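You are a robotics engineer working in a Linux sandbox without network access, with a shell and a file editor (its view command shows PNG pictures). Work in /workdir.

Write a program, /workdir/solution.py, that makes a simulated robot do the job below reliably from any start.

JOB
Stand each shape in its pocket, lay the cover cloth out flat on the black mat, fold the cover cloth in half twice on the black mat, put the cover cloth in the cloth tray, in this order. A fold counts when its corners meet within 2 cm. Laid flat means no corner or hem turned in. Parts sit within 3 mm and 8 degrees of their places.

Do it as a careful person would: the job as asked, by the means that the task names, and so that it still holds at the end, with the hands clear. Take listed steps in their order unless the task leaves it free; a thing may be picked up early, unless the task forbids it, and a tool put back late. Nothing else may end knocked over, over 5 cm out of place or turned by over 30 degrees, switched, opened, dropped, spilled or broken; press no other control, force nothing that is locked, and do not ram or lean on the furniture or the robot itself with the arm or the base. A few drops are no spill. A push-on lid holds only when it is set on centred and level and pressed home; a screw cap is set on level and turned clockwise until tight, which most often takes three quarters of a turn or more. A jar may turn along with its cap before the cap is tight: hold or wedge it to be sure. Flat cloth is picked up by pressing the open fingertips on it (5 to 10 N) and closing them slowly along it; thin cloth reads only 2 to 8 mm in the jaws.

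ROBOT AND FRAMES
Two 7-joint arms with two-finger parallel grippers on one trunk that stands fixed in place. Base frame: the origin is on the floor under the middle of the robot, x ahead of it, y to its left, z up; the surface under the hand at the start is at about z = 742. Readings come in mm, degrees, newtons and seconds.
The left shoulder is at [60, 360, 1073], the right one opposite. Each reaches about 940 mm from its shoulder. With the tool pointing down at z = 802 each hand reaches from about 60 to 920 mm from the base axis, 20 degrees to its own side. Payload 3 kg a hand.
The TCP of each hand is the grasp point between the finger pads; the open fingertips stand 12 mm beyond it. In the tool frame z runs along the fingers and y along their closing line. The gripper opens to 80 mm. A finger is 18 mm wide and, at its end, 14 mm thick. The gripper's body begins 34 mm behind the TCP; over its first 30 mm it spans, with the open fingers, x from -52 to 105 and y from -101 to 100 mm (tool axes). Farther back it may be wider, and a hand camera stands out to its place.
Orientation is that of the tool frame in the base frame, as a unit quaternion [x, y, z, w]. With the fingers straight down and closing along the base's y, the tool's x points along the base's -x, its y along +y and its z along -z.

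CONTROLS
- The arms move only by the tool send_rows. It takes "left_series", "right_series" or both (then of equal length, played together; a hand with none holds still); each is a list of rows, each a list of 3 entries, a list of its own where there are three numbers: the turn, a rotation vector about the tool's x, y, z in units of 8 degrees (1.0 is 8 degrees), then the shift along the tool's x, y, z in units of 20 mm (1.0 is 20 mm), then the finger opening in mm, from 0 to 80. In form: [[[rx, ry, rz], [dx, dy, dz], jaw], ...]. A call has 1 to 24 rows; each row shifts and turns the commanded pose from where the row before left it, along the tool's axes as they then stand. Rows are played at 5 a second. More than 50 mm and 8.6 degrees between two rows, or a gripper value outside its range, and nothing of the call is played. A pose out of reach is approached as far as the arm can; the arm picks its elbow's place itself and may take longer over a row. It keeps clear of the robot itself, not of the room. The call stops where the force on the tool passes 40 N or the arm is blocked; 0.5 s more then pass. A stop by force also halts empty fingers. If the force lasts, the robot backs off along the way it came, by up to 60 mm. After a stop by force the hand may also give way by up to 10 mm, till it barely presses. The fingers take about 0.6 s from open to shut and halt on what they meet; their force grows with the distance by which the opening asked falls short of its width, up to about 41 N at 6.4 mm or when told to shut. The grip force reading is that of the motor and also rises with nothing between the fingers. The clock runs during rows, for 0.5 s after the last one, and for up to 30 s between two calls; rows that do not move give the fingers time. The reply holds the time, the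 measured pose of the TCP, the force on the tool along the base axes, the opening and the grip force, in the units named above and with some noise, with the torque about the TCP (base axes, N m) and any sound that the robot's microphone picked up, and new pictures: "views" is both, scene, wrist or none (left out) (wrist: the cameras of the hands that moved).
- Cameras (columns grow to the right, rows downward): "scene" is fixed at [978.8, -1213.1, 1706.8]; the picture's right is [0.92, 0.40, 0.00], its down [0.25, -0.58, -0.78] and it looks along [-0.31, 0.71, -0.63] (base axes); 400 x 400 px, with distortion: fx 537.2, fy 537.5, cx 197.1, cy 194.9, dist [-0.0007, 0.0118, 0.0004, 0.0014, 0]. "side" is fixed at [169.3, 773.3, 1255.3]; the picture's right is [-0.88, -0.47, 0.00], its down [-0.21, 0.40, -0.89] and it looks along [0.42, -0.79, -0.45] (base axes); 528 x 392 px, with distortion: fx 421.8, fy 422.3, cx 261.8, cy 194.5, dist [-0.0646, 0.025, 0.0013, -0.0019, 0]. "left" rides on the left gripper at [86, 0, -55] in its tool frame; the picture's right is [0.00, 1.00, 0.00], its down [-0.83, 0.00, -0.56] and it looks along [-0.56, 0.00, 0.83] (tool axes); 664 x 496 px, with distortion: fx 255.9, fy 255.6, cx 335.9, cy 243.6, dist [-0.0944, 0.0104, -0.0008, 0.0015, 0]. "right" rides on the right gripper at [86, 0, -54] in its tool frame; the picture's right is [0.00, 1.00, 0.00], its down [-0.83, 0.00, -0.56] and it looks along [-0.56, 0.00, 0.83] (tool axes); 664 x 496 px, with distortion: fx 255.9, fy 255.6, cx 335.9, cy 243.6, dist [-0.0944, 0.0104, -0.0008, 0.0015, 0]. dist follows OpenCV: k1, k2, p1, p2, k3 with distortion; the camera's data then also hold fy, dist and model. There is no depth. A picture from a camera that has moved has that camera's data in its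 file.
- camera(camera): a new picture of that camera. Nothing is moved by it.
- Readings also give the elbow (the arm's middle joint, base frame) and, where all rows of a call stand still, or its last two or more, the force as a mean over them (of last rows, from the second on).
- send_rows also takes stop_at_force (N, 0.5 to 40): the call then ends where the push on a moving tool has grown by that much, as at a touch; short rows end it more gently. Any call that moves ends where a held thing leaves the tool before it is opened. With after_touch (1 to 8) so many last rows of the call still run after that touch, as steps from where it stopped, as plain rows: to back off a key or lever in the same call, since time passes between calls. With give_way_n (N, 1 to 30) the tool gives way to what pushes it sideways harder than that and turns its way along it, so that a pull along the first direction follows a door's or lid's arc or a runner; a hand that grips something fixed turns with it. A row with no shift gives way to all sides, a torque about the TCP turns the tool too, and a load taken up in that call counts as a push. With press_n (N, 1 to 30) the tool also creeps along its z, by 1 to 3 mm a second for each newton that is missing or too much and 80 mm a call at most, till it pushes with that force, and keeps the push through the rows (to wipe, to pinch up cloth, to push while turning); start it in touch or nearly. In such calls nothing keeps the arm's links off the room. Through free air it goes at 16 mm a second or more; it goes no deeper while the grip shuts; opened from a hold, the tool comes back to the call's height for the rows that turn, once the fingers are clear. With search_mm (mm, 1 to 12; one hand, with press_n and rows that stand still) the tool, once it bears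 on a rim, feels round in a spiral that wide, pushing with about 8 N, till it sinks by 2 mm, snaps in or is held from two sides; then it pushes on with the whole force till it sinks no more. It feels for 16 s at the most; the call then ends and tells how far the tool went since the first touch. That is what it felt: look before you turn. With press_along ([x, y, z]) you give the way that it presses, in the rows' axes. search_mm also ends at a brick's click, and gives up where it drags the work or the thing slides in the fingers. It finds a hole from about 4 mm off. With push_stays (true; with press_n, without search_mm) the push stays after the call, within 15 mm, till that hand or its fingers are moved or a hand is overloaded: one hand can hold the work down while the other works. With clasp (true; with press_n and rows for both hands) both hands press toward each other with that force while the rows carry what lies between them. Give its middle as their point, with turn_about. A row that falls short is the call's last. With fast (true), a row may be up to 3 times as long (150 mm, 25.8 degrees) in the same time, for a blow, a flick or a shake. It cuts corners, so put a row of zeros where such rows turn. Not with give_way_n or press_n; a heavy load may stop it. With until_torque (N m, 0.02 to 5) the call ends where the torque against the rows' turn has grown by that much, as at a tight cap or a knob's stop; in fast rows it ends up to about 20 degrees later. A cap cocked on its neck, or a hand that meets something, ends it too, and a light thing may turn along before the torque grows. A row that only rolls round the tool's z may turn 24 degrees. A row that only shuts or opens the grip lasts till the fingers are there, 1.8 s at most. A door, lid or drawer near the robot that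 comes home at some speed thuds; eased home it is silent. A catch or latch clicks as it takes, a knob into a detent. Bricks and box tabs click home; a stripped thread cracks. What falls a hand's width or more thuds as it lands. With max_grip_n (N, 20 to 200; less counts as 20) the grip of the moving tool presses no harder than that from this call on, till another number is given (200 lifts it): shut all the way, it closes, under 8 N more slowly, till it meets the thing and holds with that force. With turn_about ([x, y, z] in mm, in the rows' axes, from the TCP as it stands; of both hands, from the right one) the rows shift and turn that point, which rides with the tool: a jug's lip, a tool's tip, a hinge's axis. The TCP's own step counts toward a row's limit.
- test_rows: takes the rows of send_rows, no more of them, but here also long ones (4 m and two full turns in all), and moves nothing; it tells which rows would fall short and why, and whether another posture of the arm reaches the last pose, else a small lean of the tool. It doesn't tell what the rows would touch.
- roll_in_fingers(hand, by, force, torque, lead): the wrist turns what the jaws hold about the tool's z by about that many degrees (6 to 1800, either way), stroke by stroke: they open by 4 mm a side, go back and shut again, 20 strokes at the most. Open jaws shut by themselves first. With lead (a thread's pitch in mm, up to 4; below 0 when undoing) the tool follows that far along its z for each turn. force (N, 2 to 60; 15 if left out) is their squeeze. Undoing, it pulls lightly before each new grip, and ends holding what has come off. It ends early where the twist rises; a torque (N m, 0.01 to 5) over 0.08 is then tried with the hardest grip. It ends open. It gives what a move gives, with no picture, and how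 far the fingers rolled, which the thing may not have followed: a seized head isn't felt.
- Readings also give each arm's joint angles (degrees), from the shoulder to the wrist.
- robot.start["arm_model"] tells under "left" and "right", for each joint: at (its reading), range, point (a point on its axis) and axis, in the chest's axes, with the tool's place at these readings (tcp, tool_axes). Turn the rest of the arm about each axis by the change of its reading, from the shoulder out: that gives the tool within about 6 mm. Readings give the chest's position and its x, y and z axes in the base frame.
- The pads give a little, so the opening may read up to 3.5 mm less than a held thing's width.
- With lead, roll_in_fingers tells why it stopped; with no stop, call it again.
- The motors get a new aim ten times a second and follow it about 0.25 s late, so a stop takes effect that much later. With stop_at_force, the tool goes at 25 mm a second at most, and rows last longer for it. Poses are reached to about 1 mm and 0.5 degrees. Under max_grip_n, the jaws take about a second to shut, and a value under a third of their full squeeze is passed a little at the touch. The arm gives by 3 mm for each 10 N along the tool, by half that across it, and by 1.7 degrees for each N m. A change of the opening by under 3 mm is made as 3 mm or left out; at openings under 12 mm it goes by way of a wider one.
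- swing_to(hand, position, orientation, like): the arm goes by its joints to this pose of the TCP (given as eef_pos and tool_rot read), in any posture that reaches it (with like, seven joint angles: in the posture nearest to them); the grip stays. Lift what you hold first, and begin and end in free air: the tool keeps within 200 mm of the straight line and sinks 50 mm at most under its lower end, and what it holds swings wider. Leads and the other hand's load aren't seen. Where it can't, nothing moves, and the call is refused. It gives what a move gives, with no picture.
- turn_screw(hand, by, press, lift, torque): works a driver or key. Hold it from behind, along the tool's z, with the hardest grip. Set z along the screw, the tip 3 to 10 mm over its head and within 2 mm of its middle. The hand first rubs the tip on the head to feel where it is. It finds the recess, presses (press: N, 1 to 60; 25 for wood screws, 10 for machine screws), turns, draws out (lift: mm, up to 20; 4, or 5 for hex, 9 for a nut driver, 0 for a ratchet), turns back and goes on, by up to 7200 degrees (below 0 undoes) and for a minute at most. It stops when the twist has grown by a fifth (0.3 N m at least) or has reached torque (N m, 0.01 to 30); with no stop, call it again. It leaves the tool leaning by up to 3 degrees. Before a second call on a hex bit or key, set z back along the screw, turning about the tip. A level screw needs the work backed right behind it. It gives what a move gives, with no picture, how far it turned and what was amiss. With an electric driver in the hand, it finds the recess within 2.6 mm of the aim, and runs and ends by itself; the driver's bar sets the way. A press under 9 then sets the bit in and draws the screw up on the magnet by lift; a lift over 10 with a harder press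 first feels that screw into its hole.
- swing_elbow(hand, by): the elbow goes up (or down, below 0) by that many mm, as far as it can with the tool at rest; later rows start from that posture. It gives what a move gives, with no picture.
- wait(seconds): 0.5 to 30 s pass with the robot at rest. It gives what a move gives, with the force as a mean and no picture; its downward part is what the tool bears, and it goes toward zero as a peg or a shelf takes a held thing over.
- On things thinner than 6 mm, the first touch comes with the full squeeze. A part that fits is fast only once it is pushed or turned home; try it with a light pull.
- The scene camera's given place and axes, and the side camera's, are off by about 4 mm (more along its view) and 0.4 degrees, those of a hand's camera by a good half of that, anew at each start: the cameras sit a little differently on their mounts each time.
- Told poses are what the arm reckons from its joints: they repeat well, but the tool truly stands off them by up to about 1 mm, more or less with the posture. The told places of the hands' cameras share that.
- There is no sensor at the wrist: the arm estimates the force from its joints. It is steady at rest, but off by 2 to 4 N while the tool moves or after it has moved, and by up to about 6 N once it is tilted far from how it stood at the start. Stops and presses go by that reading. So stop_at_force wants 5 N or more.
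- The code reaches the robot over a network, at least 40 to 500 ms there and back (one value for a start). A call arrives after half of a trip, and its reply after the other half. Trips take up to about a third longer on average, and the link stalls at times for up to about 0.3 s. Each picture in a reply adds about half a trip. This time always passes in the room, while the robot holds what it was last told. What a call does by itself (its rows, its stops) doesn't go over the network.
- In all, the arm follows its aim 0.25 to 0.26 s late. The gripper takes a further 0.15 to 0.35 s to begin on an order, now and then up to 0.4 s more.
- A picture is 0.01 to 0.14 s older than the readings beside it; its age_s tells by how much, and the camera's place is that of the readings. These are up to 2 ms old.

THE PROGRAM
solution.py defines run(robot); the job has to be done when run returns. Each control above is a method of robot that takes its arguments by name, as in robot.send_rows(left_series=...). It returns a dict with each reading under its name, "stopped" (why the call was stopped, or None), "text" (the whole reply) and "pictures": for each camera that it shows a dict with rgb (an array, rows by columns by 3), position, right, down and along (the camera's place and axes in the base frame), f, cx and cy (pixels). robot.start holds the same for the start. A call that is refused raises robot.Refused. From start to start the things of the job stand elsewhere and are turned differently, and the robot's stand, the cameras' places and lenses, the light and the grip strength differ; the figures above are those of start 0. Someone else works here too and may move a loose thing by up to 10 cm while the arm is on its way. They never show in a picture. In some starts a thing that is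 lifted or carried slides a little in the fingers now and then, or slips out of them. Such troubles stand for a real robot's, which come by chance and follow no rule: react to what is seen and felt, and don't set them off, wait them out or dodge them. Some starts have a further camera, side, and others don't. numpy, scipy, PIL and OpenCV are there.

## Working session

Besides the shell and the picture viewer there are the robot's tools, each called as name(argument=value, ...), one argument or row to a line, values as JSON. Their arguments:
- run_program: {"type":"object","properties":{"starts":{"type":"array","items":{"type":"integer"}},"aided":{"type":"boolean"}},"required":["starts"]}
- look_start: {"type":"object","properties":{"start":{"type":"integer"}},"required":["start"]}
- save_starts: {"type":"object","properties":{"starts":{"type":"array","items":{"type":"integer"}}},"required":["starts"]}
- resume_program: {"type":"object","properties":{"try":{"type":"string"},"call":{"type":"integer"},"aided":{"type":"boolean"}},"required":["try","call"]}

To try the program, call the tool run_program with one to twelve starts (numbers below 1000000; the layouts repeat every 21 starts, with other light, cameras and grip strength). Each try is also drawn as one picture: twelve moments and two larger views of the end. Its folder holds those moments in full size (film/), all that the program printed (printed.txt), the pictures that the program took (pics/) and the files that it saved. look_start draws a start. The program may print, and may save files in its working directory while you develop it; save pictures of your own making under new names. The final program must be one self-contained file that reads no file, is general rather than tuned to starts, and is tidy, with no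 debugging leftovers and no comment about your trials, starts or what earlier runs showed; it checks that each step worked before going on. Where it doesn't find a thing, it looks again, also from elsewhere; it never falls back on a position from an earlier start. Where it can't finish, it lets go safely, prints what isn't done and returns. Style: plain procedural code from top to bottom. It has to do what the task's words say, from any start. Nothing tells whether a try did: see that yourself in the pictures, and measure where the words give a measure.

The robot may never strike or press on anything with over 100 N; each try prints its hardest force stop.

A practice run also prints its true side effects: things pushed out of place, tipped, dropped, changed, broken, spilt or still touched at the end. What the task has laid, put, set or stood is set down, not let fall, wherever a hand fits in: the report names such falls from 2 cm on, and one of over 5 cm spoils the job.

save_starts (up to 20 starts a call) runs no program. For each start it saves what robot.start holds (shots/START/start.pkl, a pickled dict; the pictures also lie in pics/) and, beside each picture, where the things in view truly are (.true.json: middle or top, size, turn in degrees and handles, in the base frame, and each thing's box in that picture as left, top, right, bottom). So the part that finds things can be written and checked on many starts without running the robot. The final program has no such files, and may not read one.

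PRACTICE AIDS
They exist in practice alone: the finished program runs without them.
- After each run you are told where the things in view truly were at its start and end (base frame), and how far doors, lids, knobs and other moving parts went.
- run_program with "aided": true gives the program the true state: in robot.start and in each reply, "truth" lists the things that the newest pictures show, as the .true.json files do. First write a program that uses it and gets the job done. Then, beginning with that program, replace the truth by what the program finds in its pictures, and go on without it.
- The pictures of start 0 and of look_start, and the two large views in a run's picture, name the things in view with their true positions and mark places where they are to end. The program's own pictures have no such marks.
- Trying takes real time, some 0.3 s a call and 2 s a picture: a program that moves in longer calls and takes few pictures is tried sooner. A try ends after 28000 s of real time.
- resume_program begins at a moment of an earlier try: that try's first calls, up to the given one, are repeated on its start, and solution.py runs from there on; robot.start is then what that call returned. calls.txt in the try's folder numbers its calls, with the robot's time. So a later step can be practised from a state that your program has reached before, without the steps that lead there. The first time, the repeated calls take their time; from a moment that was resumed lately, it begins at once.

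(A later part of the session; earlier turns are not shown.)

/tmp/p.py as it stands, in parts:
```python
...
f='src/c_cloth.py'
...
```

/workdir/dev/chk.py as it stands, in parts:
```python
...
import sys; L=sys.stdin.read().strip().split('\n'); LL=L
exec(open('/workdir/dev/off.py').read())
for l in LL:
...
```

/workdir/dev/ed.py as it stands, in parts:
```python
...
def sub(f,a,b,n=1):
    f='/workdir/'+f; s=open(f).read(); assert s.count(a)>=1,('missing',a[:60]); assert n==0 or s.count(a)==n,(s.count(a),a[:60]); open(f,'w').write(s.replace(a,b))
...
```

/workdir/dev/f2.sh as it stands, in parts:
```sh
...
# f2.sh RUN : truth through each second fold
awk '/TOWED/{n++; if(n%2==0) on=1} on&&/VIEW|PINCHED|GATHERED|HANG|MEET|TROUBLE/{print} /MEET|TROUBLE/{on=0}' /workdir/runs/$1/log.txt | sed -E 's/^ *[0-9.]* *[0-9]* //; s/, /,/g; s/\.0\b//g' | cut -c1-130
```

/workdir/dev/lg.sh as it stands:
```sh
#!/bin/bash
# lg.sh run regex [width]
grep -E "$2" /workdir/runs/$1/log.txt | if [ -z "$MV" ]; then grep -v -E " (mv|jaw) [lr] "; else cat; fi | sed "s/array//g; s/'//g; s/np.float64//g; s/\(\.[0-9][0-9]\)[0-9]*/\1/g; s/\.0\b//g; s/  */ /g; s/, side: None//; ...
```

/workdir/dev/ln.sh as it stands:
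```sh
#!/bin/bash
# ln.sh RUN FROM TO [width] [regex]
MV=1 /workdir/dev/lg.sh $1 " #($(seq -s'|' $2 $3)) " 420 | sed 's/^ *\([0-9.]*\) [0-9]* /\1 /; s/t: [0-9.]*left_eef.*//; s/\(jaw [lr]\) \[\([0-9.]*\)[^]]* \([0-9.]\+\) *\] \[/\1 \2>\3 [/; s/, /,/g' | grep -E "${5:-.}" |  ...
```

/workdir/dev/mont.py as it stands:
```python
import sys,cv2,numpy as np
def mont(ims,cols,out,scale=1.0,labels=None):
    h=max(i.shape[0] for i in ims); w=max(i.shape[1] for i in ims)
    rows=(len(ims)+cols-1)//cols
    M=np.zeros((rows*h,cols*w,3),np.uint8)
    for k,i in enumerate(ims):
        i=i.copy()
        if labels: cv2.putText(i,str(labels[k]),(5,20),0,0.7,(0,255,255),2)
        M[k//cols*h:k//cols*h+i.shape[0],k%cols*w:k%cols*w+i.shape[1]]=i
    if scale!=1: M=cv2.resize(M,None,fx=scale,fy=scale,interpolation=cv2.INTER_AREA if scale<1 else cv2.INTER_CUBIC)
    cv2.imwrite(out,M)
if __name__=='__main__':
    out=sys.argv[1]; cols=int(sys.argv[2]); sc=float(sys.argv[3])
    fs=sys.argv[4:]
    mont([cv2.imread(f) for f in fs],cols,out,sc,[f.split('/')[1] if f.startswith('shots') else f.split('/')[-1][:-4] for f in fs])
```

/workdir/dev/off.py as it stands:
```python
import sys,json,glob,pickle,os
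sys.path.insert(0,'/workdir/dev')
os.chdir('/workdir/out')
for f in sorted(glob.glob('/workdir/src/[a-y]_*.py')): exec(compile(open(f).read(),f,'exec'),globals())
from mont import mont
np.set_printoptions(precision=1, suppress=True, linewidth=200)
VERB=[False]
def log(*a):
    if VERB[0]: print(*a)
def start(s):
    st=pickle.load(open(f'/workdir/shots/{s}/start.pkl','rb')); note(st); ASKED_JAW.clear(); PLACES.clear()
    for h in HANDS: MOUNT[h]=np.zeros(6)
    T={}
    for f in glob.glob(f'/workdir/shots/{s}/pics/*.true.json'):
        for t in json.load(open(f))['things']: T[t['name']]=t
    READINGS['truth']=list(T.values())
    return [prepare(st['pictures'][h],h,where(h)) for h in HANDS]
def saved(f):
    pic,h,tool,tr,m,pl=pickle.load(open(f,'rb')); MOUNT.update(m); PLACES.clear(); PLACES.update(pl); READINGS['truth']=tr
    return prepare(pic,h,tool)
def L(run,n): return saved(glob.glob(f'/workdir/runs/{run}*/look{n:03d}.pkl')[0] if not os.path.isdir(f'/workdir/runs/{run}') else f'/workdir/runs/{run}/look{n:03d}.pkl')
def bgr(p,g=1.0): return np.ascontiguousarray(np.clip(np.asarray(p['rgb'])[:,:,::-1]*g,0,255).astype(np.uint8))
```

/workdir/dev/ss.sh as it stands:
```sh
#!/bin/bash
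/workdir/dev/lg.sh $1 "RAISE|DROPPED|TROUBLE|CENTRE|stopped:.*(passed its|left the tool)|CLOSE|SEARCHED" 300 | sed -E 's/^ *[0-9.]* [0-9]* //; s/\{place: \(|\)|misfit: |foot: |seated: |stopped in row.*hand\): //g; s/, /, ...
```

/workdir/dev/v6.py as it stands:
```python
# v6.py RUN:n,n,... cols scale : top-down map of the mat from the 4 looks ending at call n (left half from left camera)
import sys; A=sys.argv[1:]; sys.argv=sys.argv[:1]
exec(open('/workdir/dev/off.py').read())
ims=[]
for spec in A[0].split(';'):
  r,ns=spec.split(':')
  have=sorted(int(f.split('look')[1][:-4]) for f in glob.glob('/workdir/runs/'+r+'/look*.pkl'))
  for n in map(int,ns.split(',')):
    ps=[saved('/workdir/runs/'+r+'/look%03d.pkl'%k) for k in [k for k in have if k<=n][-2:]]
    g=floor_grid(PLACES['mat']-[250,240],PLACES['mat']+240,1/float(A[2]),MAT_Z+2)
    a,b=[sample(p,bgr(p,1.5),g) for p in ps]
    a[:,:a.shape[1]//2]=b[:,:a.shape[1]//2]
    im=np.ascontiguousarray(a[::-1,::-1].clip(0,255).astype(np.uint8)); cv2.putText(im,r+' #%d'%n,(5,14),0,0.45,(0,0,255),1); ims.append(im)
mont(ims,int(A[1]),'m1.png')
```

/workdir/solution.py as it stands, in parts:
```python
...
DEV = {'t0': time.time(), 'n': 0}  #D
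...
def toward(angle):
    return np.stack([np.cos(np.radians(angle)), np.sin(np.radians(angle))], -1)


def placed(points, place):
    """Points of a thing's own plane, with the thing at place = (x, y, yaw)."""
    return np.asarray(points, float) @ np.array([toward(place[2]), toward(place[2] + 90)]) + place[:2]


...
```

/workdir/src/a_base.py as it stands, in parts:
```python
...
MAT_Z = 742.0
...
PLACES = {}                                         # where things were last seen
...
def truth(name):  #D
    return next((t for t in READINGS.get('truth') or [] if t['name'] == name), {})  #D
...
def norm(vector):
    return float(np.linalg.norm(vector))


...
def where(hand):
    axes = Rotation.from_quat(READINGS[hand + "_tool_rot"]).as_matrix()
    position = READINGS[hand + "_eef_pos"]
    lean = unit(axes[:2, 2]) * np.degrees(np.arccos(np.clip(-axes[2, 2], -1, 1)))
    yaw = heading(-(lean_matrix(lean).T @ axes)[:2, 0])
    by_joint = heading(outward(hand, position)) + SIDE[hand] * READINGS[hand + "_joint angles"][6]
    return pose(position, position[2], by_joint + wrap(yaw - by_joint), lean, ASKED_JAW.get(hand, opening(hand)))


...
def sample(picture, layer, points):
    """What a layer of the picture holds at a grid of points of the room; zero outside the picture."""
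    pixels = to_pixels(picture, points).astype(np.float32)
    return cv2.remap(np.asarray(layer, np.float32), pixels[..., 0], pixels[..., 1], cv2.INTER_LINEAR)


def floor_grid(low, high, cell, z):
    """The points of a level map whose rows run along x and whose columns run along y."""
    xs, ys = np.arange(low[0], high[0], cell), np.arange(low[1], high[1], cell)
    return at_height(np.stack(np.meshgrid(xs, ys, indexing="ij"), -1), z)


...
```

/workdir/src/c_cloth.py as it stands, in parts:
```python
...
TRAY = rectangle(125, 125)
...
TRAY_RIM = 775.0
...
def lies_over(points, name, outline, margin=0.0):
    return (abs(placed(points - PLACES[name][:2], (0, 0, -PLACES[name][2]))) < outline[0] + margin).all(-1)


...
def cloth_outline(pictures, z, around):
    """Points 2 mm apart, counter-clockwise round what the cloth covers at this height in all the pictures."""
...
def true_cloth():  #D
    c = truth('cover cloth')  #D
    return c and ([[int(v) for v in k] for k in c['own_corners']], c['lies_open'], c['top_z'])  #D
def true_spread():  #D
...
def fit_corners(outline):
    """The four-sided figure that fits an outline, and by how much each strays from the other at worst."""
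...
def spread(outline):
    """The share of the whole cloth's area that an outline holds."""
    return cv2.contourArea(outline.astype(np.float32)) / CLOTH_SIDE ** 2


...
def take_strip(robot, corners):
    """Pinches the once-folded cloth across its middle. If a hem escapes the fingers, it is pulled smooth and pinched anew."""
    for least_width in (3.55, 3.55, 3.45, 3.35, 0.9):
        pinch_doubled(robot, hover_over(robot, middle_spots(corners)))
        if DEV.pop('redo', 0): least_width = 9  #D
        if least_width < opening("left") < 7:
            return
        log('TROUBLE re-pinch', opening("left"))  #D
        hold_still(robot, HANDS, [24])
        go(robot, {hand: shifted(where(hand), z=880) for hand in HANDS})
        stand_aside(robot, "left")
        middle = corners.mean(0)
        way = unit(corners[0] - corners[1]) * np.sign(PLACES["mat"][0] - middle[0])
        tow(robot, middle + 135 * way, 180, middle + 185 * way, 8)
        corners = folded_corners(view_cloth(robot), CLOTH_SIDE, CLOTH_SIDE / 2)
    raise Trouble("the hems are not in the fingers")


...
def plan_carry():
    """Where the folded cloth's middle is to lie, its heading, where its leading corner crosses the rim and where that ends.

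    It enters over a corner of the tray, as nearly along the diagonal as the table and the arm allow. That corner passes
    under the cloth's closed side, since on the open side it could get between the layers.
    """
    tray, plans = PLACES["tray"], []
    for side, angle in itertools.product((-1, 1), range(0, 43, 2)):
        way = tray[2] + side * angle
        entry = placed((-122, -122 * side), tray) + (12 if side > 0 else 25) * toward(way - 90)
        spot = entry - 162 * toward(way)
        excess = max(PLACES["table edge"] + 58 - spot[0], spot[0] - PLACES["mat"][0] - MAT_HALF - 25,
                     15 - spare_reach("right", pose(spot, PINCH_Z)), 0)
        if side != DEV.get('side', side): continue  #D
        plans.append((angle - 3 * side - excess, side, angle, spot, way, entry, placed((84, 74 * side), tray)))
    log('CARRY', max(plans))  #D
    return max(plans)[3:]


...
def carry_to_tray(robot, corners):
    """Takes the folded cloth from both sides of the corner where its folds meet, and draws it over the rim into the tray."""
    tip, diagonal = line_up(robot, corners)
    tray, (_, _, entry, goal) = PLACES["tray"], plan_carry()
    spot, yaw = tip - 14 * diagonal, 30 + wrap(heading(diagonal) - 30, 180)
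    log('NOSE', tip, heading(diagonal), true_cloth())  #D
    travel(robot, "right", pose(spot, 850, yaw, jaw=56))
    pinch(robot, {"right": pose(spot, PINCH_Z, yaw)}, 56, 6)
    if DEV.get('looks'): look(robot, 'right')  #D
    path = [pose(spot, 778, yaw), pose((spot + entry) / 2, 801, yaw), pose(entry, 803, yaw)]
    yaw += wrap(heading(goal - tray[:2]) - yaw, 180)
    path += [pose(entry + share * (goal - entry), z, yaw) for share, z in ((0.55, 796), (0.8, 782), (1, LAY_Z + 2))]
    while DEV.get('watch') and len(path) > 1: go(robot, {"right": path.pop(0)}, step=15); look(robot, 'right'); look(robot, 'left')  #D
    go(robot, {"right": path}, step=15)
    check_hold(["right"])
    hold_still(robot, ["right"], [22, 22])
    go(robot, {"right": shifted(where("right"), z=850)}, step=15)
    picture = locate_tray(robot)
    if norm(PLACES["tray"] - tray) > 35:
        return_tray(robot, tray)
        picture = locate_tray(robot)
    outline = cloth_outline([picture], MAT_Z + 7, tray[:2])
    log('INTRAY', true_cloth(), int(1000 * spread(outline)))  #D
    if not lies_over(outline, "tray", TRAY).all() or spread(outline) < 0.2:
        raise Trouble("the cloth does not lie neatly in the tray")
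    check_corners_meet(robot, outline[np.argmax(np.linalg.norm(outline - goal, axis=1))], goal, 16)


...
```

View /workdir/out/m1.png

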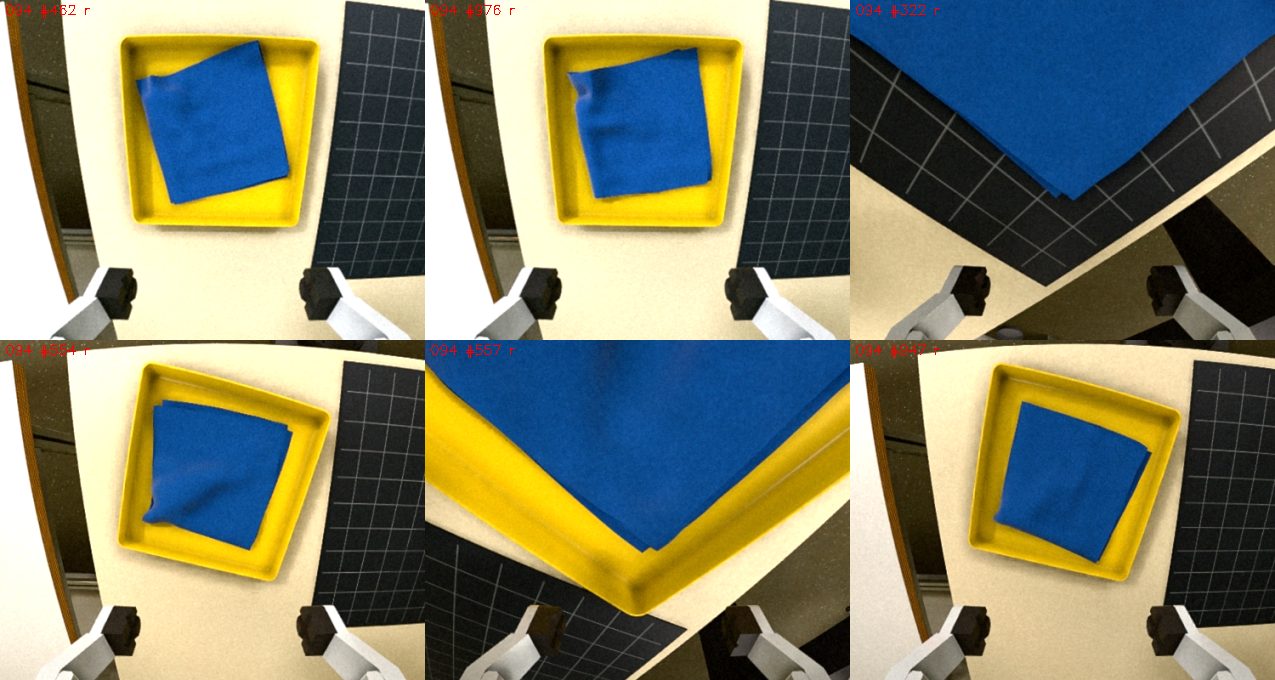

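```bash
cd /workdir && cat > /tmp/t3.py <<'EOF'
exec(open('/workdir/dev/off.py').read())
import re
ims=[]
for r in ('094_start119','094_start120','094_start124','094_start125'):
  have=sorted(int(f.split('look')[1][:-4]) for f in glob.glob('/workdir/runs/'+r+'/look*.pkl'))
  for m in re.finditer(r'#(\d+) GATHERED',open('/workdir/runs/'+r+'/log.txt').read()):
    for n in [k for k in have if k>=int(m[1])][:2]:
      p=saved('/workdir/runs/'+r+'/look%03d.pkl'%n); cx=int(p['cx']); cy=int(p['cy'])
      im=np.ascontiguousarray(bgr(p,1.7)[cy+35:cy+155,cx-80:cx+80]); cv2.putText(im,r[-3:]+' #%d %.1f'%(n,p['tool'][6]),(3,11),0,0.4,(0,255,255),1); ims.append(im)
mont(ims,8,'m1.png')
EOF
python3 /tmp/t3.py; dev/ln.sh 094_start119 811 820 130 | grep -vE " (mv|jaw) r "; dev/ln.sh 094_start119 326 334 130 | grep -vE " (mv|jaw) r "
```

```text
1387.3 #811 mv l [632,-4,759,-89,0,-3,58] err [ 0.1 -0.2 -0.5 -0. 0.1 -0. ] F [0.5,0,2.3] w 58.2 0.1 q [12,51,22,95,-25,38,-43] 
1388.9 #812 jaw l 58>58 [632.2,-4.7,756.4] F [-0.3,1.3,7.3] w 58.2 0 
1391.9 #813 jaw l 58.2>38. [632.4,-5.1,756.5] F [0.2,0.3,6.8] w 38 0.7 
1391.9 #814 GATHERED {}
1393.1 #815 mv l [632,-5,767,-90,0,-3,38] err [-1.1 0.7 -3.7 0. 0. 0. ] F [0.2,-0.4,-0.3] w 37.8 0 q [12,51,23,95,-25,38,-43] 
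1395.7 #816 jaw l 28>16 [631.2,-4.3,763.8] F [0.2,-0.4,0] w 14.7 0 
1396.8 #817 mv l [632,-5,758,-90,0,-3,16] err [ 0.4 -0.4 0. 0. 0. 0. ] F [0,0.8,2.3] w 14.7 0.1 q [12,52,22,94,-25,38,-43] 
1403 #818 jaw l 12>0 [632.6,-5.5,758.3] F [0,0.9,2.3] w 0 10.8 
1405.8 #819 jaw l 3.5>0 [632.4,-5.3,758.5] F [0,0.8,2.3] w 0 29 
1405.8 #820 PINCHED [0,2.5] {}
1405.8 #820 TROUBLE re-pinch 0

535.1 #326 mv l [635,-3,759,-89,0,-3,58] err [ 0.1 1.3 -1.7 -0.1 -0.3 -0.2] F [0.7,0.9,1] w 57.5 0.1 q [11,52,23,94,-25,38,-43] 
536.7 #327 jaw l 58>58 [635,-2.7,756.5] F [0.6,1.5,6.5] w 57.5 0.1 
539.7 #328 jaw l 57.5>38. [635.7,-3.2,756.4] F [1,1.5,7.6] w 37.4 1 
539.7 #329 GATHERED {}
540.8 #330 mv l [636,-3,767,-89,0,-3,38] err [-1. 1. -4.4 0. -0.2 -0. ] F [0.3,1.4,0] w 37.2 0 q [11,51,24,94,-25,38,-43] 
543 #331 jaw l 28>16 [634.7,-2.3,762.9] F [0.4,1.2,0] w 15.1 0.2 
544 #332 mv l [636,-3,758,-89,0,-3,16] err [-0.1 -0.5 0.6 -0. -0.2 -0. ] F [0,1.3,1.2] w 15.1 0 q [11,52,23,94,-25,38,-43] 
545.3 #333 jaw l 12>0 [635.5,-3.7,758.9] F [0,1.3,1.1] w 11.1 24.5 
545.3 #334 PINCHED [11.1,2.5] {}
545.3 #334 TROUBLE re-pinch 11.1
```

View /workdir/out/m1.png

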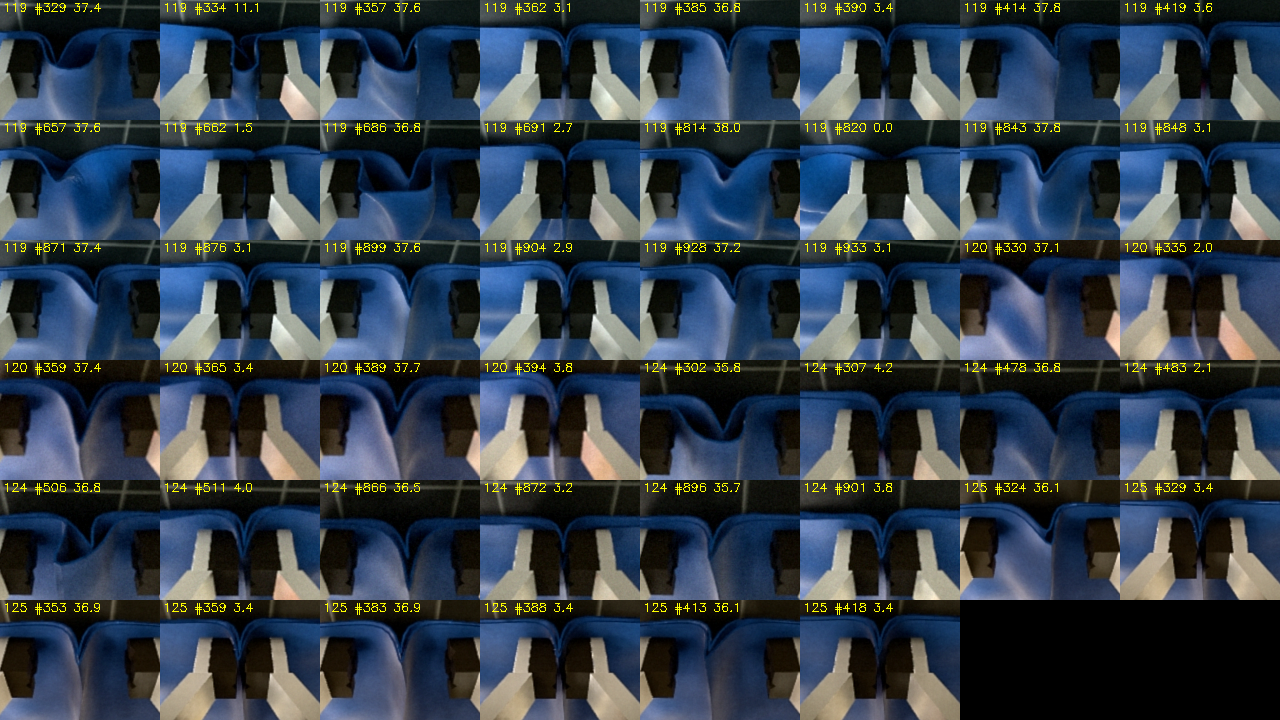

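```bash
cd /workdir && python3 dev/v6.py "094_start119:612,677,705;094_start124:732,751,821" 3 0.8; grep -hE "FLAT\? \[" runs/094_start*/log.txt | sed -E 's/\[\[.*\]\]//; s/(\.[0-9])[0-9]+/\1/g' | awk '$NF>955' | cut -c13-100; dev/ss.sh 094_start119 | grep -E "triangle" | tail -4;  grep -E "DRAG" runs/094_start119/log.txt | cut -c13-120
```

```text
#214 FLAT?  [377.4 368.2 374.1 361.6] 20.6 975
#286 FLAT?  [376.8 371.2 376.4 375.1] 12.5 1003
#562 FLAT?  [376.1 368.8 378.2 370.3] 23.4 989
#614 FLAT?  [375.9 372.1 378.7 373.9] 9.4 1002
#771 FLAT?  [376.9 369.6 376.3 373.2] 7.7 998
#232 FLAT?  [373.6 367.5 375.  370.2] 18.2 985
#286 FLAT?  [375.  367.7 373.6 370.6] 12.0 986
#258 FLAT?  [376.1 369.8 374.6 373.3] 5.9 997
#433 FLAT?  [374.8 368.  378.4 372.2] 9.0 992
#680 FLAT?  [375.6 372.5 374.6 368.5] 13.1 988
#734 FLAT?  [372.4 371.4 377.2 374.8] 7.7 996
#821 FLAT?  [375.3 372.  376.1 375.1] 4.7 1002
#279 FLAT?  [377.6 370.4 374.2 367.2] 9.7 987
#46 CLOSE triangle [570,306,89],0.45,740,False} [None,None,None,None]
#91 CLOSE triangle [624,314,86],0.49,740,False} [None,None,None,None]
#101 CENTRE triangle [0.1 1.2 0.2] 0.84 true None
#154 CENTRE triangle [ 1.6 0.2 -0.2] 0.38 true None
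#101 DRAG [789.5 167.3  49.1] [709.5 187.3  34.1] -1.0580805694790287 square (0, -90, 0)
#144 DRAG [712.5 180.   29.4] [789.3 203.3  31.2] -7.648625964758567 triangle (90, -90, 0)
```

View /workdir/out/m1.png

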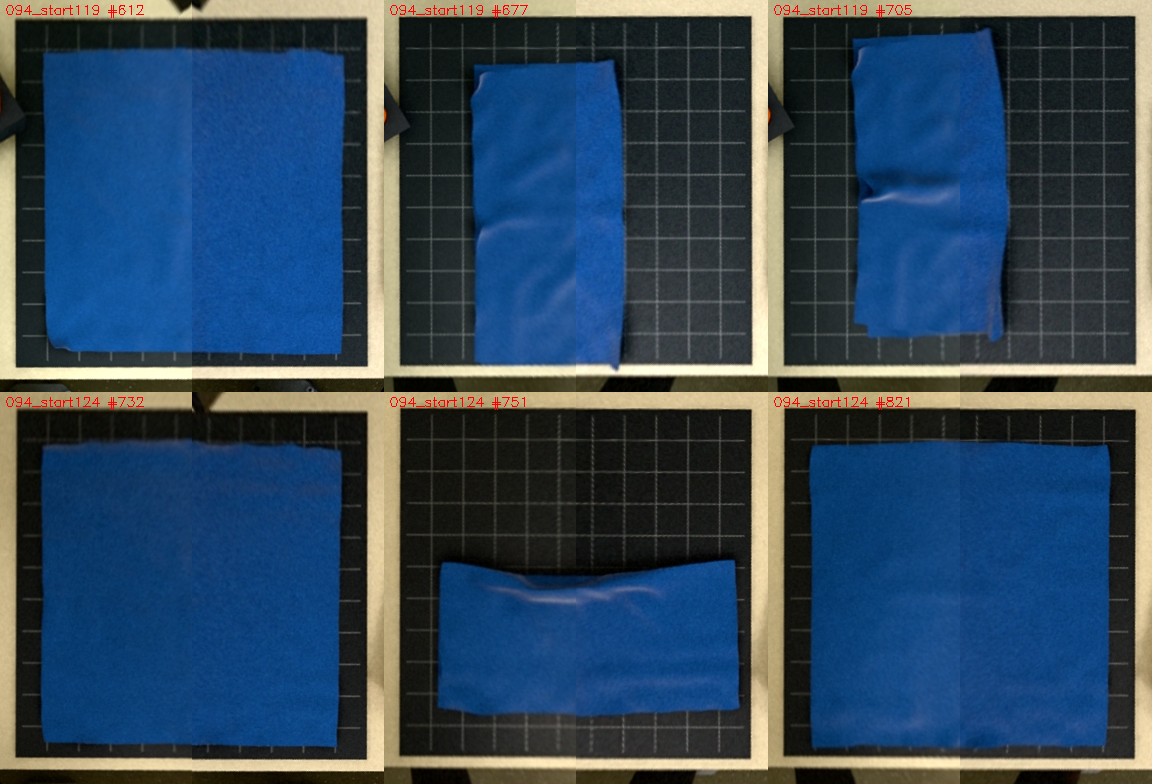

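```bash
cd /workdir && cat > dev/v7.py <<'EOF'
# v7.py RUN:n,... : the four corners of the flat cloth, from the nearest of the 4 looks
import sys; A=sys.argv[1:]; sys.argv=sys.argv[:1]
exec(open('/workdir/dev/off.py').read())
ims=[]
for spec in A[0].split(';'):
  r,ns=spec.split(':')
  have=sorted(int(f.split('look')[1][:-4]) for f in glob.glob('/workdir/runs/'+r+'/look*.pkl'))
  for n in map(int,ns.split(',')):
    ps=[saved('/workdir/runs/'+r+'/look%03d.pkl'%k) for k in [k for k in have if k<=n][-4:]]
    o=cloth_outline(ps,MAT_Z+3,PLACES['mat']); cs,st=fit_corners(o)
    t=truth('cover cloth'); tc=np.array(t['own_corners']) if t else None
    print(r,n,'%.1f'%st,[round(np.linalg.norm(o-c,axis=1).min()) for c in cs], t and ([(round(np.linalg.norm(tc[:,:2]-c,axis=1).min()),int(tc[np.linalg.norm(tc[:,:2]-c,axis=1).argmin(),2])-743) for c in cs],t['lies_open'],t['top_z']))
    for c in cs:
      m=c+12*np.sign(cs.mean(0)-c); g=floor_grid(m-32,m+32,0.4,MAT_Z+3)
      p=min(ps,key=lambda p:norm(p['position'][:2]-c)+2000*(1-sample(p,p['free'],g).mean()))
      im=np.ascontiguousarray(sample(p,bgr(p,1.7),g)[::-1,::-1].clip(0,255).astype(np.uint8))[:160,:160].copy(); cv2.putText(im,r[9:]+' #%d %d'%(n,round(np.linalg.norm(o-c,axis=1).min())),(3,11),0,0.4,(0,255,255),1); ims.append(im)
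mont(ims,8,'m1.png')
EOF
python3 dev/v7.py "094_start119:286,614;094_start120:286;094_start125:279;094_start124:433,680;091_start109:844;089_start45:246,379;085_start43:274;085_start44:480;073_start13:235"
```

```text
094_start119 286 12.5 [8, 4, 4, 13] {}
094_start119 614 9.4 [9, 9, 6, 8] {}
094_start120 286 12.1 [5, 6, 3, 12] {}
094_start125 279 9.8 [10, 6, 7, 6] {}
094_start124 433 9.0 [9, 4, 4, 5] {}
094_start124 680 13.1 [13, 4, 6, 10] {}
091_start109 844 9.7 [10, 10, 3, 7] {}
089_start45 246 11.6 [12, 5, 6, 6] ([(8, 1), (3, 0), (3, 0), (5, 0)], 0.98, 751.0)
089_start45 379 16.9 [10, 7, 3, 17] ([(2, 0), (2, 0), (4, 3), (14, 21)], 0.98, 764.0)
085_start43 274 10.0 [10, 4, 5, 5] ([(6, 0), (2, 0), (4, 0), (7, 0)], 0.98, 750.0)
085_start44 480 15.5 [16, 4, 9, 10] ([(18, 20), (2, 2), (7, 12), (7, 0)], 0.98, 763.0)
073_start13 235 14.3 [8, 4, 4, 14] ([(8, 0), (2, 0), (1, 0), (10, 0)], 0.97, 753.0)
```

View /workdir/out/m1.png

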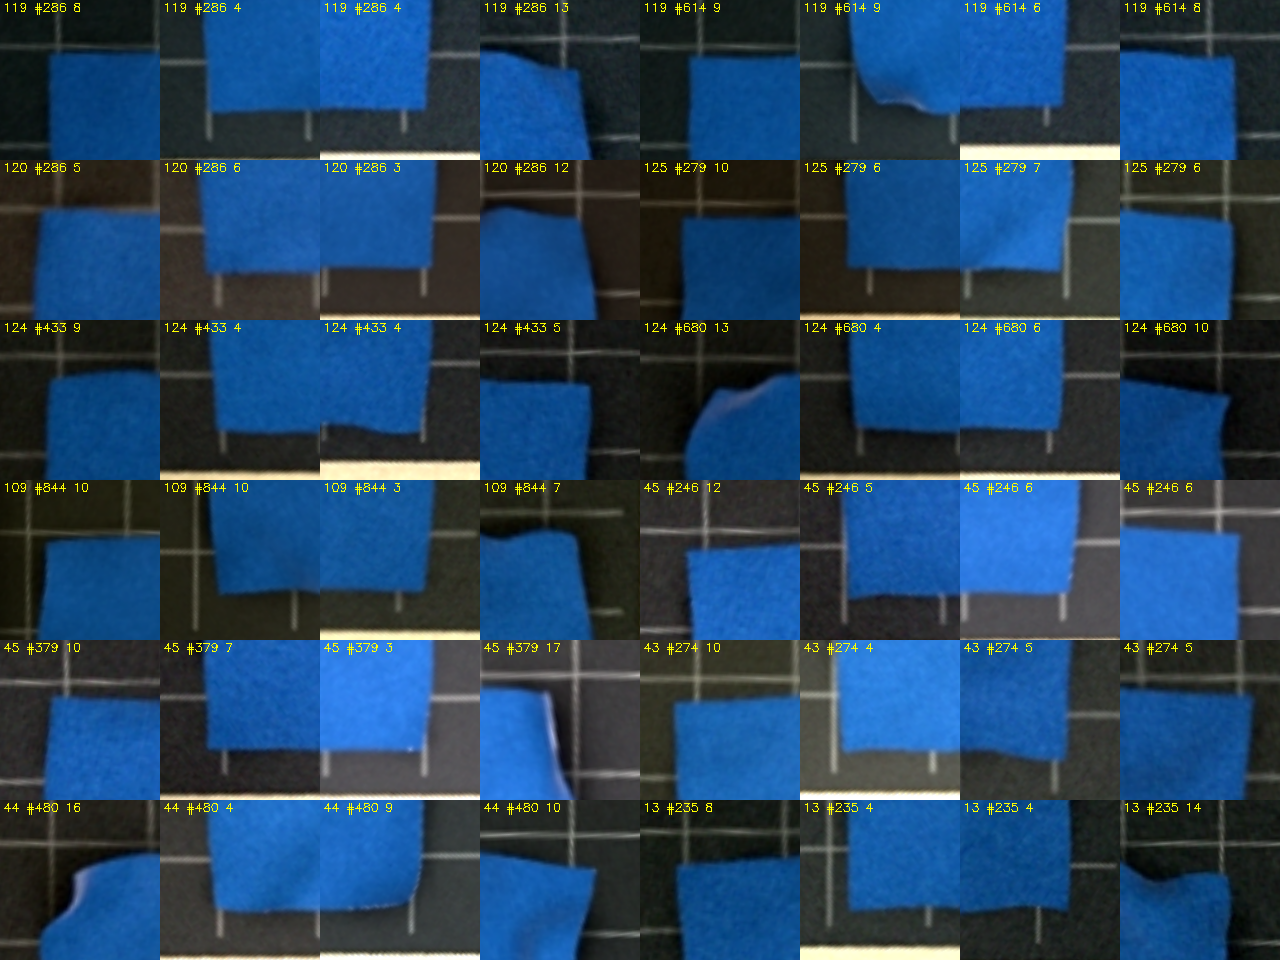

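```bash
cd /workdir && cat > /tmp/e5.py <<'EOF'
import sys; sys.path.insert(0,'dev')
from ed import *
C='src/c_cloth.py'
sub(C,'''    """Pinches the once-folded cloth across its middle. If a hem escapes the fingers, it is pulled smooth and pinched anew."""
    for least_width in (3.55, 3.55, 3.45, 3.35, 0.9):''','''    """Pinches the once-folded cloth across its middle; the opening tells whether both hems are in the fingers.

    The first pinch only creases the layers, so that they rise together afterwards. Between pinches it is pulled smooth.
    """
    for least_width in (np.inf, 3.3, 3.05, 2.95, 2.7):''')
sub(C,'''        if DEV.pop('redo', 0): least_width = 9  #D
''','')
sub(C,"(12 if side > 0 else 25) * toward(way - 90)","12 * toward(way - 90)")
sub(C,"placed((84, 74 * side), tray)","placed((83, 79 * side), tray)")
sub(C,'''    if not lies_over(outline, "tray", TRAY).all() or spread(outline) < 0.2:''','''    if not lies_over(cloth_outline([picture], TRAY_RIM, tray[:2]), "tray", TRAY, -5).all() or spread(outline) < 0.2:''')
EOF
python3 /tmp/e5.py; cat > /tmp/t4.py <<'EOF'
exec(open('/workdir/dev/off.py').read())
for r,n in (('094_start119',462),('094_start119',976),('094_start124',554),('094_start124',947),('094_start120',441),('094_start125',461),('091_start116',686),('092_start9',132)):
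    p=L(r,n); t=PLACES['tray']; o=cloth_outline([p],TRAY_RIM,t[:2]); print(r,n,abs(placed(o-t[:2],(0,0,-t[2]))).max(0))
EOF
python3 /tmp/t4.py; dev/build.sh final; python3 dev/unused.py; grep -nE "DEV|log\(|truth|true_|pickle|traceback|time\.|#D" solution.py | head; rm -rf /tmp/src_095; cp -r src /tmp/src_095; cp solution.py /tmp/solution_095.py; tail -3 runs/094_start119/calls.txt; ls runs/094_start119/pics | tail -3; df -h /workdir | tail -1
```

```text
094_start119 462 [103.1 117.7]
094_start119 976 [ 95.7 109.9]
094_start124 554 [100.1  92. ]
094_start124 947 [ 95.6 100.1]
094_start120 441 [102.4 110.2]
094_start125 461 [99.5 88.8]
091_start116 686 [107.1 127. ]
092_start9 132 [104.9 102.1]
1793 solution.py
unused ['run']
longest 134
979 1692.9 s camera
980 1693.9 s send_rows
981 1695.3 s send_rows
993_left.png
998_left.json
998_left.png
/dev/vda        252G  9.2G   72G  12% /
```

run_program(
  starts=[110,113,114,115,117,121],
)

```text
start 110: the program ran to its end; ended at 2069 s after 1112 calls; force stops 3, the hardest at 40 N; side effects: none; picture: runs/095_start110/film.png
truly, at the start (base frame, mm): shape board middle [726.0, 286.0, 750.0], turned -138.0 degrees; square prism middle [538.0, 350.0, 762.0], turned 6.0 degrees; thick cylinder middle [480.0, 256.0, 758.0], turned -84.0 degrees; hexagonal prism middle [514.0, 175.0, 761.0], turned 121.0 degrees; triangular prism middle [444.0, 339.0, 760.0], turned -114.0 degrees; thin cylinder middle [558.0, 244.0, 765.0], turned 81.0 degrees; flat slab middle [442.0, 179.0, 758.0], turned -108.0 degrees; diamond prism middle [512.0, 408.0, 760.0], turned -23.0 degrees; oval prism middle [674.0, 461.0, 759.0], turned -97.0 degrees; cover cloth middle [652.0, -38.0, 763.0], its own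 corners [[544.0, 43.0, 750.0], [596.0, -104.0, 743.0], [652.0, -55.0, 793.0], [719.0, 68.0, 743.0]], 28% lying open; black mat top [630.0, -70.0, 742.0], turned -90.0 degrees; cloth tray top [572.0, -492.0, 744.0], turned -102.0 degrees
truly, at the end (base frame, mm): shape board middle [726.0, 286.0, 750.0], turned -138.0 degrees; square prism middle [816.0, 325.0, 768.0], turned 42.0 degrees; thick cylinder middle [769.0, 284.0, 764.0], turned -74.0 degrees; hexagonal prism middle [724.0, 241.0, 767.0], turned 43.0 degrees; triangular prism middle [682.0, 196.0, 766.0], turned -138.0 degrees; thin cylinder middle [773.0, 371.0, 771.0], turned 67.0 degrees; flat slab middle [728.0, 329.0, 764.0], turned -138.0 degrees; diamond prism middle [682.0, 288.0, 766.0], turned 42.0 degrees; oval prism middle [636.0, 245.0, 765.0], turned -137.0 degrees; cover cloth middle [568.0, -492.0, 748.0], its own corners [[671.0, -419.0, 745.0], [669.0, -417.0, 749.0], [669.0, -413.0, 748.0], [661.0, -409.0, 747.0]], 25% lying open; black mat top [630.0, -70.0, 742.0], turned -90.0 degrees; cloth tray top [572.0, -492.0, 744.0], turned -102.0 degrees; cloth tray middle [572.0, -492.0, 757.0], turned -102.0 degrees
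Looking again: the oval had to be put down again
Starting over with the cloth: the corners do not meet
Starting over with the cloth: the fold is not neat
The shapes are in their pockets and the folded cloth is in the tray.

start 113: the program ran to its end; ended at 802 s after 431 calls; force stops 0; side effects: none; picture: runs/095_start113/film.png
truly, at the start (base frame, mm): shape board middle [823.0, 299.0, 750.0], turned 67.0 degrees; square prism middle [544.0, 245.0, 762.0], turned 107.0 degrees; thick cylinder middle [460.0, 216.0, 758.0], turned -148.0 degrees; hexagonal prism middle [639.0, 214.0, 761.0], turned -103.0 degrees; triangular prism middle [573.0, 420.0, 760.0], turned -45.0 degrees; thin cylinder middle [559.0, 331.0, 765.0], turned -17.0 degrees; flat slab middle [654.0, 132.0, 758.0], turned 39.0 degrees; diamond prism middle [498.0, 327.0, 760.0], turned 123.0 degrees; oval prism middle [426.0, 444.0, 759.0], turned -33.0 degrees; cover cloth middle [614.0, -155.0, 762.0], its own corners [[509.0, -75.0, 744.0], [550.0, -220.0, 743.0], [609.0, -170.0, 782.0], [681.0, -75.0, 744.0]], 27% lying open; black mat top [630.0, -120.0, 742.0], turned -90.0 degrees; cloth tray top [665.0, -544.0, 744.0], turned -110.0 degrees
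truly, at the end (base frame, mm): shape board middle [816.0, 295.0, 750.0], turned 73.0 degrees; square prism middle [758.0, 216.0, 768.0], turned 162.0 degrees; thick cylinder middle [778.0, 274.0, 764.0], turned -140.0 degrees; hexagonal prism middle [796.0, 333.0, 767.0], turned -167.0 degrees; triangular prism middle [817.0, 396.0, 766.0], turned -48.0 degrees; thin cylinder middle [818.0, 197.0, 771.0], turned -7.0 degrees; flat slab middle [837.0, 256.0, 764.0], turned 70.0 degrees; diamond prism middle [855.0, 314.0, 766.0], turned 73.0 degrees; oval prism middle [874.0, 374.0, 765.0], turned -106.0 degrees; cover cloth middle [656.0, -555.0, 748.0], its own corners [[598.0, -440.0, 745.0], [605.0, -468.0, 761.0], [586.0, -446.0, 748.0], [586.0, -448.0, 745.0]], 25% lying open; black mat top [630.0, -120.0, 742.0], turned -90.0 degrees; cloth tray top [665.0, -544.0, 744.0], turned -110.0 degrees; cloth tray middle [665.0, -544.0, 757.0], turned -110.0 degrees; worn brown gear middle [535.0, 770.0, 751.0], turned -90.0 degrees
The shapes are in their pockets and the folded cloth is in the tray.

start 114: the program ran to its end; ended at 698 s after 384 calls; force stops 0; side effects: none; picture: runs/095_start114/film.png
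truly, at the start (base frame, mm): shape board middle [791.0, 302.0, 750.0], turned 121.0 degrees; square prism middle [570.0, 311.0, 762.0], turned 44.0 degrees; thick cylinder middle [508.0, 276.0, 758.0], turned -99.0 degrees; hexagonal prism middle [573.0, 213.0, 761.0], turned 175.0 degrees; triangular prism middle [495.0, 375.0, 760.0], turned 155.0 degrees; thin cylinder middle [636.0, 219.0, 765.0], turned -152.0 degrees; flat slab middle [487.0, 205.0, 758.0], turned -113.0 degrees; diamond prism middle [555.0, 457.0, 760.0], turned 86.0 degrees; oval prism middle [597.0, 374.0, 759.0], turned -108.0 degrees; cover cloth middle [673.0, -42.0, 763.0], its own corners [[542.0, -13.0, 752.0], [644.0, -115.0, 743.0], [698.0, -39.0, 797.0], [692.0, 82.0, 743.0]], 28% lying open; black mat top [680.0, -70.0, 742.0], turned -90.0 degrees; cloth tray top [708.0, -458.0, 744.0], turned -81.0 degrees
truly, at the end (base frame, mm): shape board middle [777.0, 299.0, 750.0], turned 128.0 degrees; square prism middle [810.0, 207.0, 768.0], turned 38.0 degrees; thick cylinder middle [773.0, 256.0, 764.0], turned -96.0 degrees; hexagonal prism middle [733.0, 305.0, 767.0], turned -111.0 degrees; triangular prism middle [689.0, 349.0, 766.0], turned 127.0 degrees; thin cylinder middle [859.0, 245.0, 771.0], turned -145.0 degrees; flat slab middle [820.0, 294.0, 764.0], turned -52.0 degrees; diamond prism middle [782.0, 343.0, 766.0], turned 129.0 degrees; oval prism middle [743.0, 391.0, 765.0], turned -52.0 degrees; cover cloth middle [697.0, -452.0, 747.0], its own corners [[746.0, -334.0, 748.0], [746.0, -334.0, 747.0], [742.0, -337.0, 746.0], [752.0, -342.0, 745.0]], 26% lying open; black mat top [680.0, -70.0, 742.0], turned -90.0 degrees; cloth tray top [708.0, -458.0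, 744.0], turned -81.0 degrees; cloth tray middle [708.0, -458.0, 757.0], turned -81.0 degrees
The shapes are in their pockets and the folded cloth is in the tray.

start 115: the program ran to its end; ended at 6738 s after 3327 calls; force stops 73, the hardest at 66 N; side effects: none; picture: runs/095_start115/film.png
truly, at the start (base frame, mm): shape board middle [717.0, 381.0, 750.0], turned 87.0 degrees; square prism middle [552.0, 249.0, 762.0], turned -32.0 degrees; thick cylinder middle [409.0, 282.0, 758.0], turned -133.0 degrees; hexagonal prism middle [594.0, 314.0, 761.0], turned -158.0 degrees; triangular prism middle [430.0, 370.0, 760.0], turned -165.0 degrees; thin cylinder middle [506.0, 491.0, 765.0], turned 116.0 degrees; flat slab middle [615.0, 215.0, 758.0], turned 167.0 degrees; diamond prism middle [490.0, 183.0, 760.0], turned 64.0 degrees; oval prism middle [537.0, 409.0, 759.0], turned 4.0 degrees; cover cloth middle [564.0, -75.0, 762.0], its own corners [[487.0, 4.0, 743.0], [483.0, -103.0, 744.0], [565.0, -99.0, 793.0], [671.0, -4.0, 745.0]], 29% lying open; black mat top [580.0, -70.0, 742.0], turned -90.0 degrees; cloth tray top [559.0, -478.0, 744.0], turned -71.0 degrees; cloth tray middle [559.0, -478.0, 757.0], turned -71.0 degrees
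truly, at the end (base frame, mm): shape board middle [717.0, 381.0, 750.0], turned 87.0 degrees; square prism middle [681.0, 289.0, 768.0], turned -92.0 degrees; thick cylinder middle [685.0, 352.0, 764.0], turned -127.0 degrees; hexagonal prism middle [688.0, 414.0, 767.0], turned -152.0 degrees; triangular prism middle [693.0, 471.0, 766.0], turned -152.0 degrees; thin cylinder middle [743.0, 287.0, 771.0], turned 95.0 degrees; flat slab middle [747.0, 348.0, 764.0], turned -93.0 degrees; diamond prism middle [749.0, 411.0, 766.0], turned 87.0 degrees; oval prism middle [753.0, 472.0, 765.0], turned 88.0 degrees; cover cloth middle [561.0, -66.0, 753.0], its own corners [[532.0, -140.0, 748.0], [507.0, 28.0, 743.0], [735.0, 28.0, 743.0], [488.0, -62.0, 747.0]], 30% lying open; black mat top [580.0, -70.0, 742.0], turned -90.0 degrees; cloth tray top [559.0, -478.0, 744.0], turned -71.0 degrees; cloth tray middle [559.0, -478.0, 757.0], turned -71.0 degrees
and did not get to its place
Starting over with the cloth: a hand did not get to its place
Starting over with the cloth: a hand did not get to its place
Starting over with the cloth: a hand did not get to its place
Starting over with the cloth: a hand did not get to its place
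Starting over with the cloth: a hand did not get to its place
Starting over with the cloth: a hand did not get to its place
Starting over with the cloth: a hand did not get to its place
Starting over with the cloth: a hand did not get to its place
Starting over with the cloth: a hand did not get to its place
Starting over with the cloth: a hand did not get to its place
Starting over with the cloth: a hand did not get to its place
Starting over with the cloth: a hand did not get to its place
Starting over with the cloth: a hand did not get to its place
Starting over with the cloth: a hand did not get to its place
Starting over with the cloth: a hand did not get to its place
Starting over with the cloth: a hand did not get to its place
Starting over with the cloth: the cloth does not lie flat
Starting over with the cloth: a hand did not get to its place
Starting over with the cloth: a hand did not get to its place
Starting over with the cloth: a hand did not get to its place
Starting over with the cloth: a hand did not get to its place
Starting over with the cloth: a hand did not get to its place
Starting over with the cloth: a hand did not get to its place
Starting over with the cloth: a hand did not get to its place
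Starting over with the cloth: a hand did not get to its place
Starting over with the cloth: a hand did not get to its place
Starting over with the cloth: a hand did not get to its place
Starting over with the cloth: a hand did not get to its place
Starting over with the cloth: a hand did not get to its place
Starting over with the cloth: a hand did not get to its place
Starting over with the cloth: a hand did not get to its place
Starting over with the cloth: a hand did not get to its place
Starting over with the cloth: a hand did not get to its place
Starting over with the cloth: a hand did not get to its place
Starting over with the cloth: a hand did not get to its place
Starting over with the cloth: a hand did not get to its place
Starting over with the cloth: a hand did not get to its place
Starting over with the cloth: the cloth does not lie flat
Not done: laying the cloth flat, folding it twice and putting it in the tray (the cloth is not neatly folded in the tray).

start 117: the program ran to its end; ended at 952 s after 555 calls; force stops 0; side effects: none; picture: runs/095_start117/film.png
truly, at the start (base frame, mm): shape board middle [723.0, 368.0, 750.0], turned -94.0 degrees; square prism middle [664.0, 194.0, 762.0], turned -112.0 degrees; thick cylinder middle [456.0, 492.0, 758.0], turned 112.0 degrees; hexagonal prism middle [541.0, 353.0, 761.0], turned -157.0 degrees; triangular prism middle [478.0, 427.0, 760.0], turned -163.0 degrees; thin cylinder middle [482.0, 224.0, 765.0], turned 75.0 degrees; flat slab middle [540.0, 251.0, 758.0], turned 104.0 degrees; diamond prism middle [560.0, 483.0, 760.0], turned 147.0 degrees; oval prism middle [482.0, 332.0, 759.0], turned -173.0 degrees; cover cloth middle [667.0, -122.0, 763.0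], its own corners [[551.0, -58.0, 749.0], [630.0, -185.0, 744.0], [656.0, -141.0, 796.0], [719.0, -9.0, 743.0]], 26% lying open; black mat top [630.0, -70.0, 742.0], turned -90.0 degrees; cloth tray top [557.0, -464.0, 744.0], turned -91.0 degrees; cloth tray middle [557.0, -464.0, 757.0], turned -91.0 degrees
truly, at the end (base frame, mm): shape board middle [723.0, 368.0, 750.0], turned -94.0 degrees; square prism middle [762.0, 458.0, 768.0], turned -95.0 degrees; thick cylinder middle [757.0, 397.0, 764.0], turned 93.0 degrees; hexagonal prism middle [751.0, 334.0, 767.0], turned 145.0 degrees; triangular prism middle [743.0, 268.0, 766.0], turned 146.0 degrees; thin cylinder middle [701.0, 462.0, 771.0], turned 107.0 degrees; flat slab middle [694.0, 401.0, 764.0], turned 85.0 degrees; diamond prism middle [689.0, 340.0, 766.0], turned 85.0 degrees; oval prism middle [685.0, 278.0, 765.0], turned -96.0 degrees; cover cloth middle [547.0, -462.0, 748.0], its own corners [[619.0, -362.0, 747.0], [617.0, -370.0, 755.0], [631.0, -362.0, 745.0], [625.0, -361.0, 745.0]], 24% lying open; black mat top [630.0, -70.0, 742.0], turned -90.0 degrees; cloth tray top [558.0, -464.0, 744.0], turned -91.0 degrees; cloth tray middle [558.0, -464.0, 757.0], turned -91.0 degrees
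Looking again: the fingers closed on nothing
Starting over with the cloth: the corners do not meet
The shapes are in their pockets and the folded cloth is in the tray.

start 121: the program ran to its end; ended at 762 s after 424 calls; force stops 3, the hardest at 40 N; side effects: none; picture: runs/095_start121/film.png
truly, at the start (base frame, mm): shape board middle [573.0, 254.0, 750.0], turned -174.0 degrees; square prism middle [300.0, 334.0, 762.0], turned -48.0 degrees; thick cylinder middle [328.0, 443.0, 758.0], turned -38.0 degrees; hexagonal prism middle [380.0, 338.0, 761.0], turned -101.0 degrees; triangular prism middle [483.0, 479.0, 760.0], turned 155.0 degrees; thin cylinder middle [289.0, 256.0, 765.0], turned -95.0 degrees; flat slab middle [315.0, 200.0, 758.0], turned -112.0 degrees; diamond prism middle [373.0, 261.0, 760.0], turned -113.0 degrees; oval prism middle [545.0, 416.0, 759.0], turned -58.0 degrees; cover cloth middle [481.0, -91.0, 761.0], its own corners [[381.0, 17.0, 743.0], [420.0, -133.0, 743.0], [511.0, -112.0, 789.0], [568.0, -6.0, 743.0]], 28% lying open; black mat top [480.0, -70.0, 742.0], turned -90.0 degrees; cloth tray top [555.0, -467.0, 744.0], turned -99.0 degrees
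truly, at the end (base frame, mm): shape board middle [573.0, 254.0, 750.0], turned -174.0 degrees; square prism middle [669.0, 232.0, 768.0], turned -84.0 degrees; thick cylinder middle [608.0, 227.0, 764.0], turned -39.0 degrees; hexagonal prism middle [546.0, 220.0, 767.0], turned -113.0 degrees; triangular prism middle [480.0, 216.0, 766.0], turned 65.0 degrees; thin cylinder middle [663.0, 295.0, 771.0], turned -70.0 degrees; flat slab middle [601.0, 289.0, 764.0], turned -174.0 degrees; diamond prism middle [539.0, 281.0, 766.0], turned -173.0 degrees; oval prism middle [477.0, 276.0, 765.0], turned -173.0 degrees; cover cloth middle [554.0, -476.0, 748.0], its own corners [[478.0, -378.0, 749.0], [478.0, -377.0, 746.0], [473.0, -379.0, 746.0], [472.0, -378.0, 745.0]], 24% lying open; black mat top [480.0, -70.0, 742.0], turned -90.0 degrees; cloth tray top [555.0, -467.0, 744.0], turned -99.0 degrees; cloth tray middle [555.0, -467.0, 757.0], turned -99.0 degrees
The shapes are in their pockets and the folded cloth is in the tray.
```

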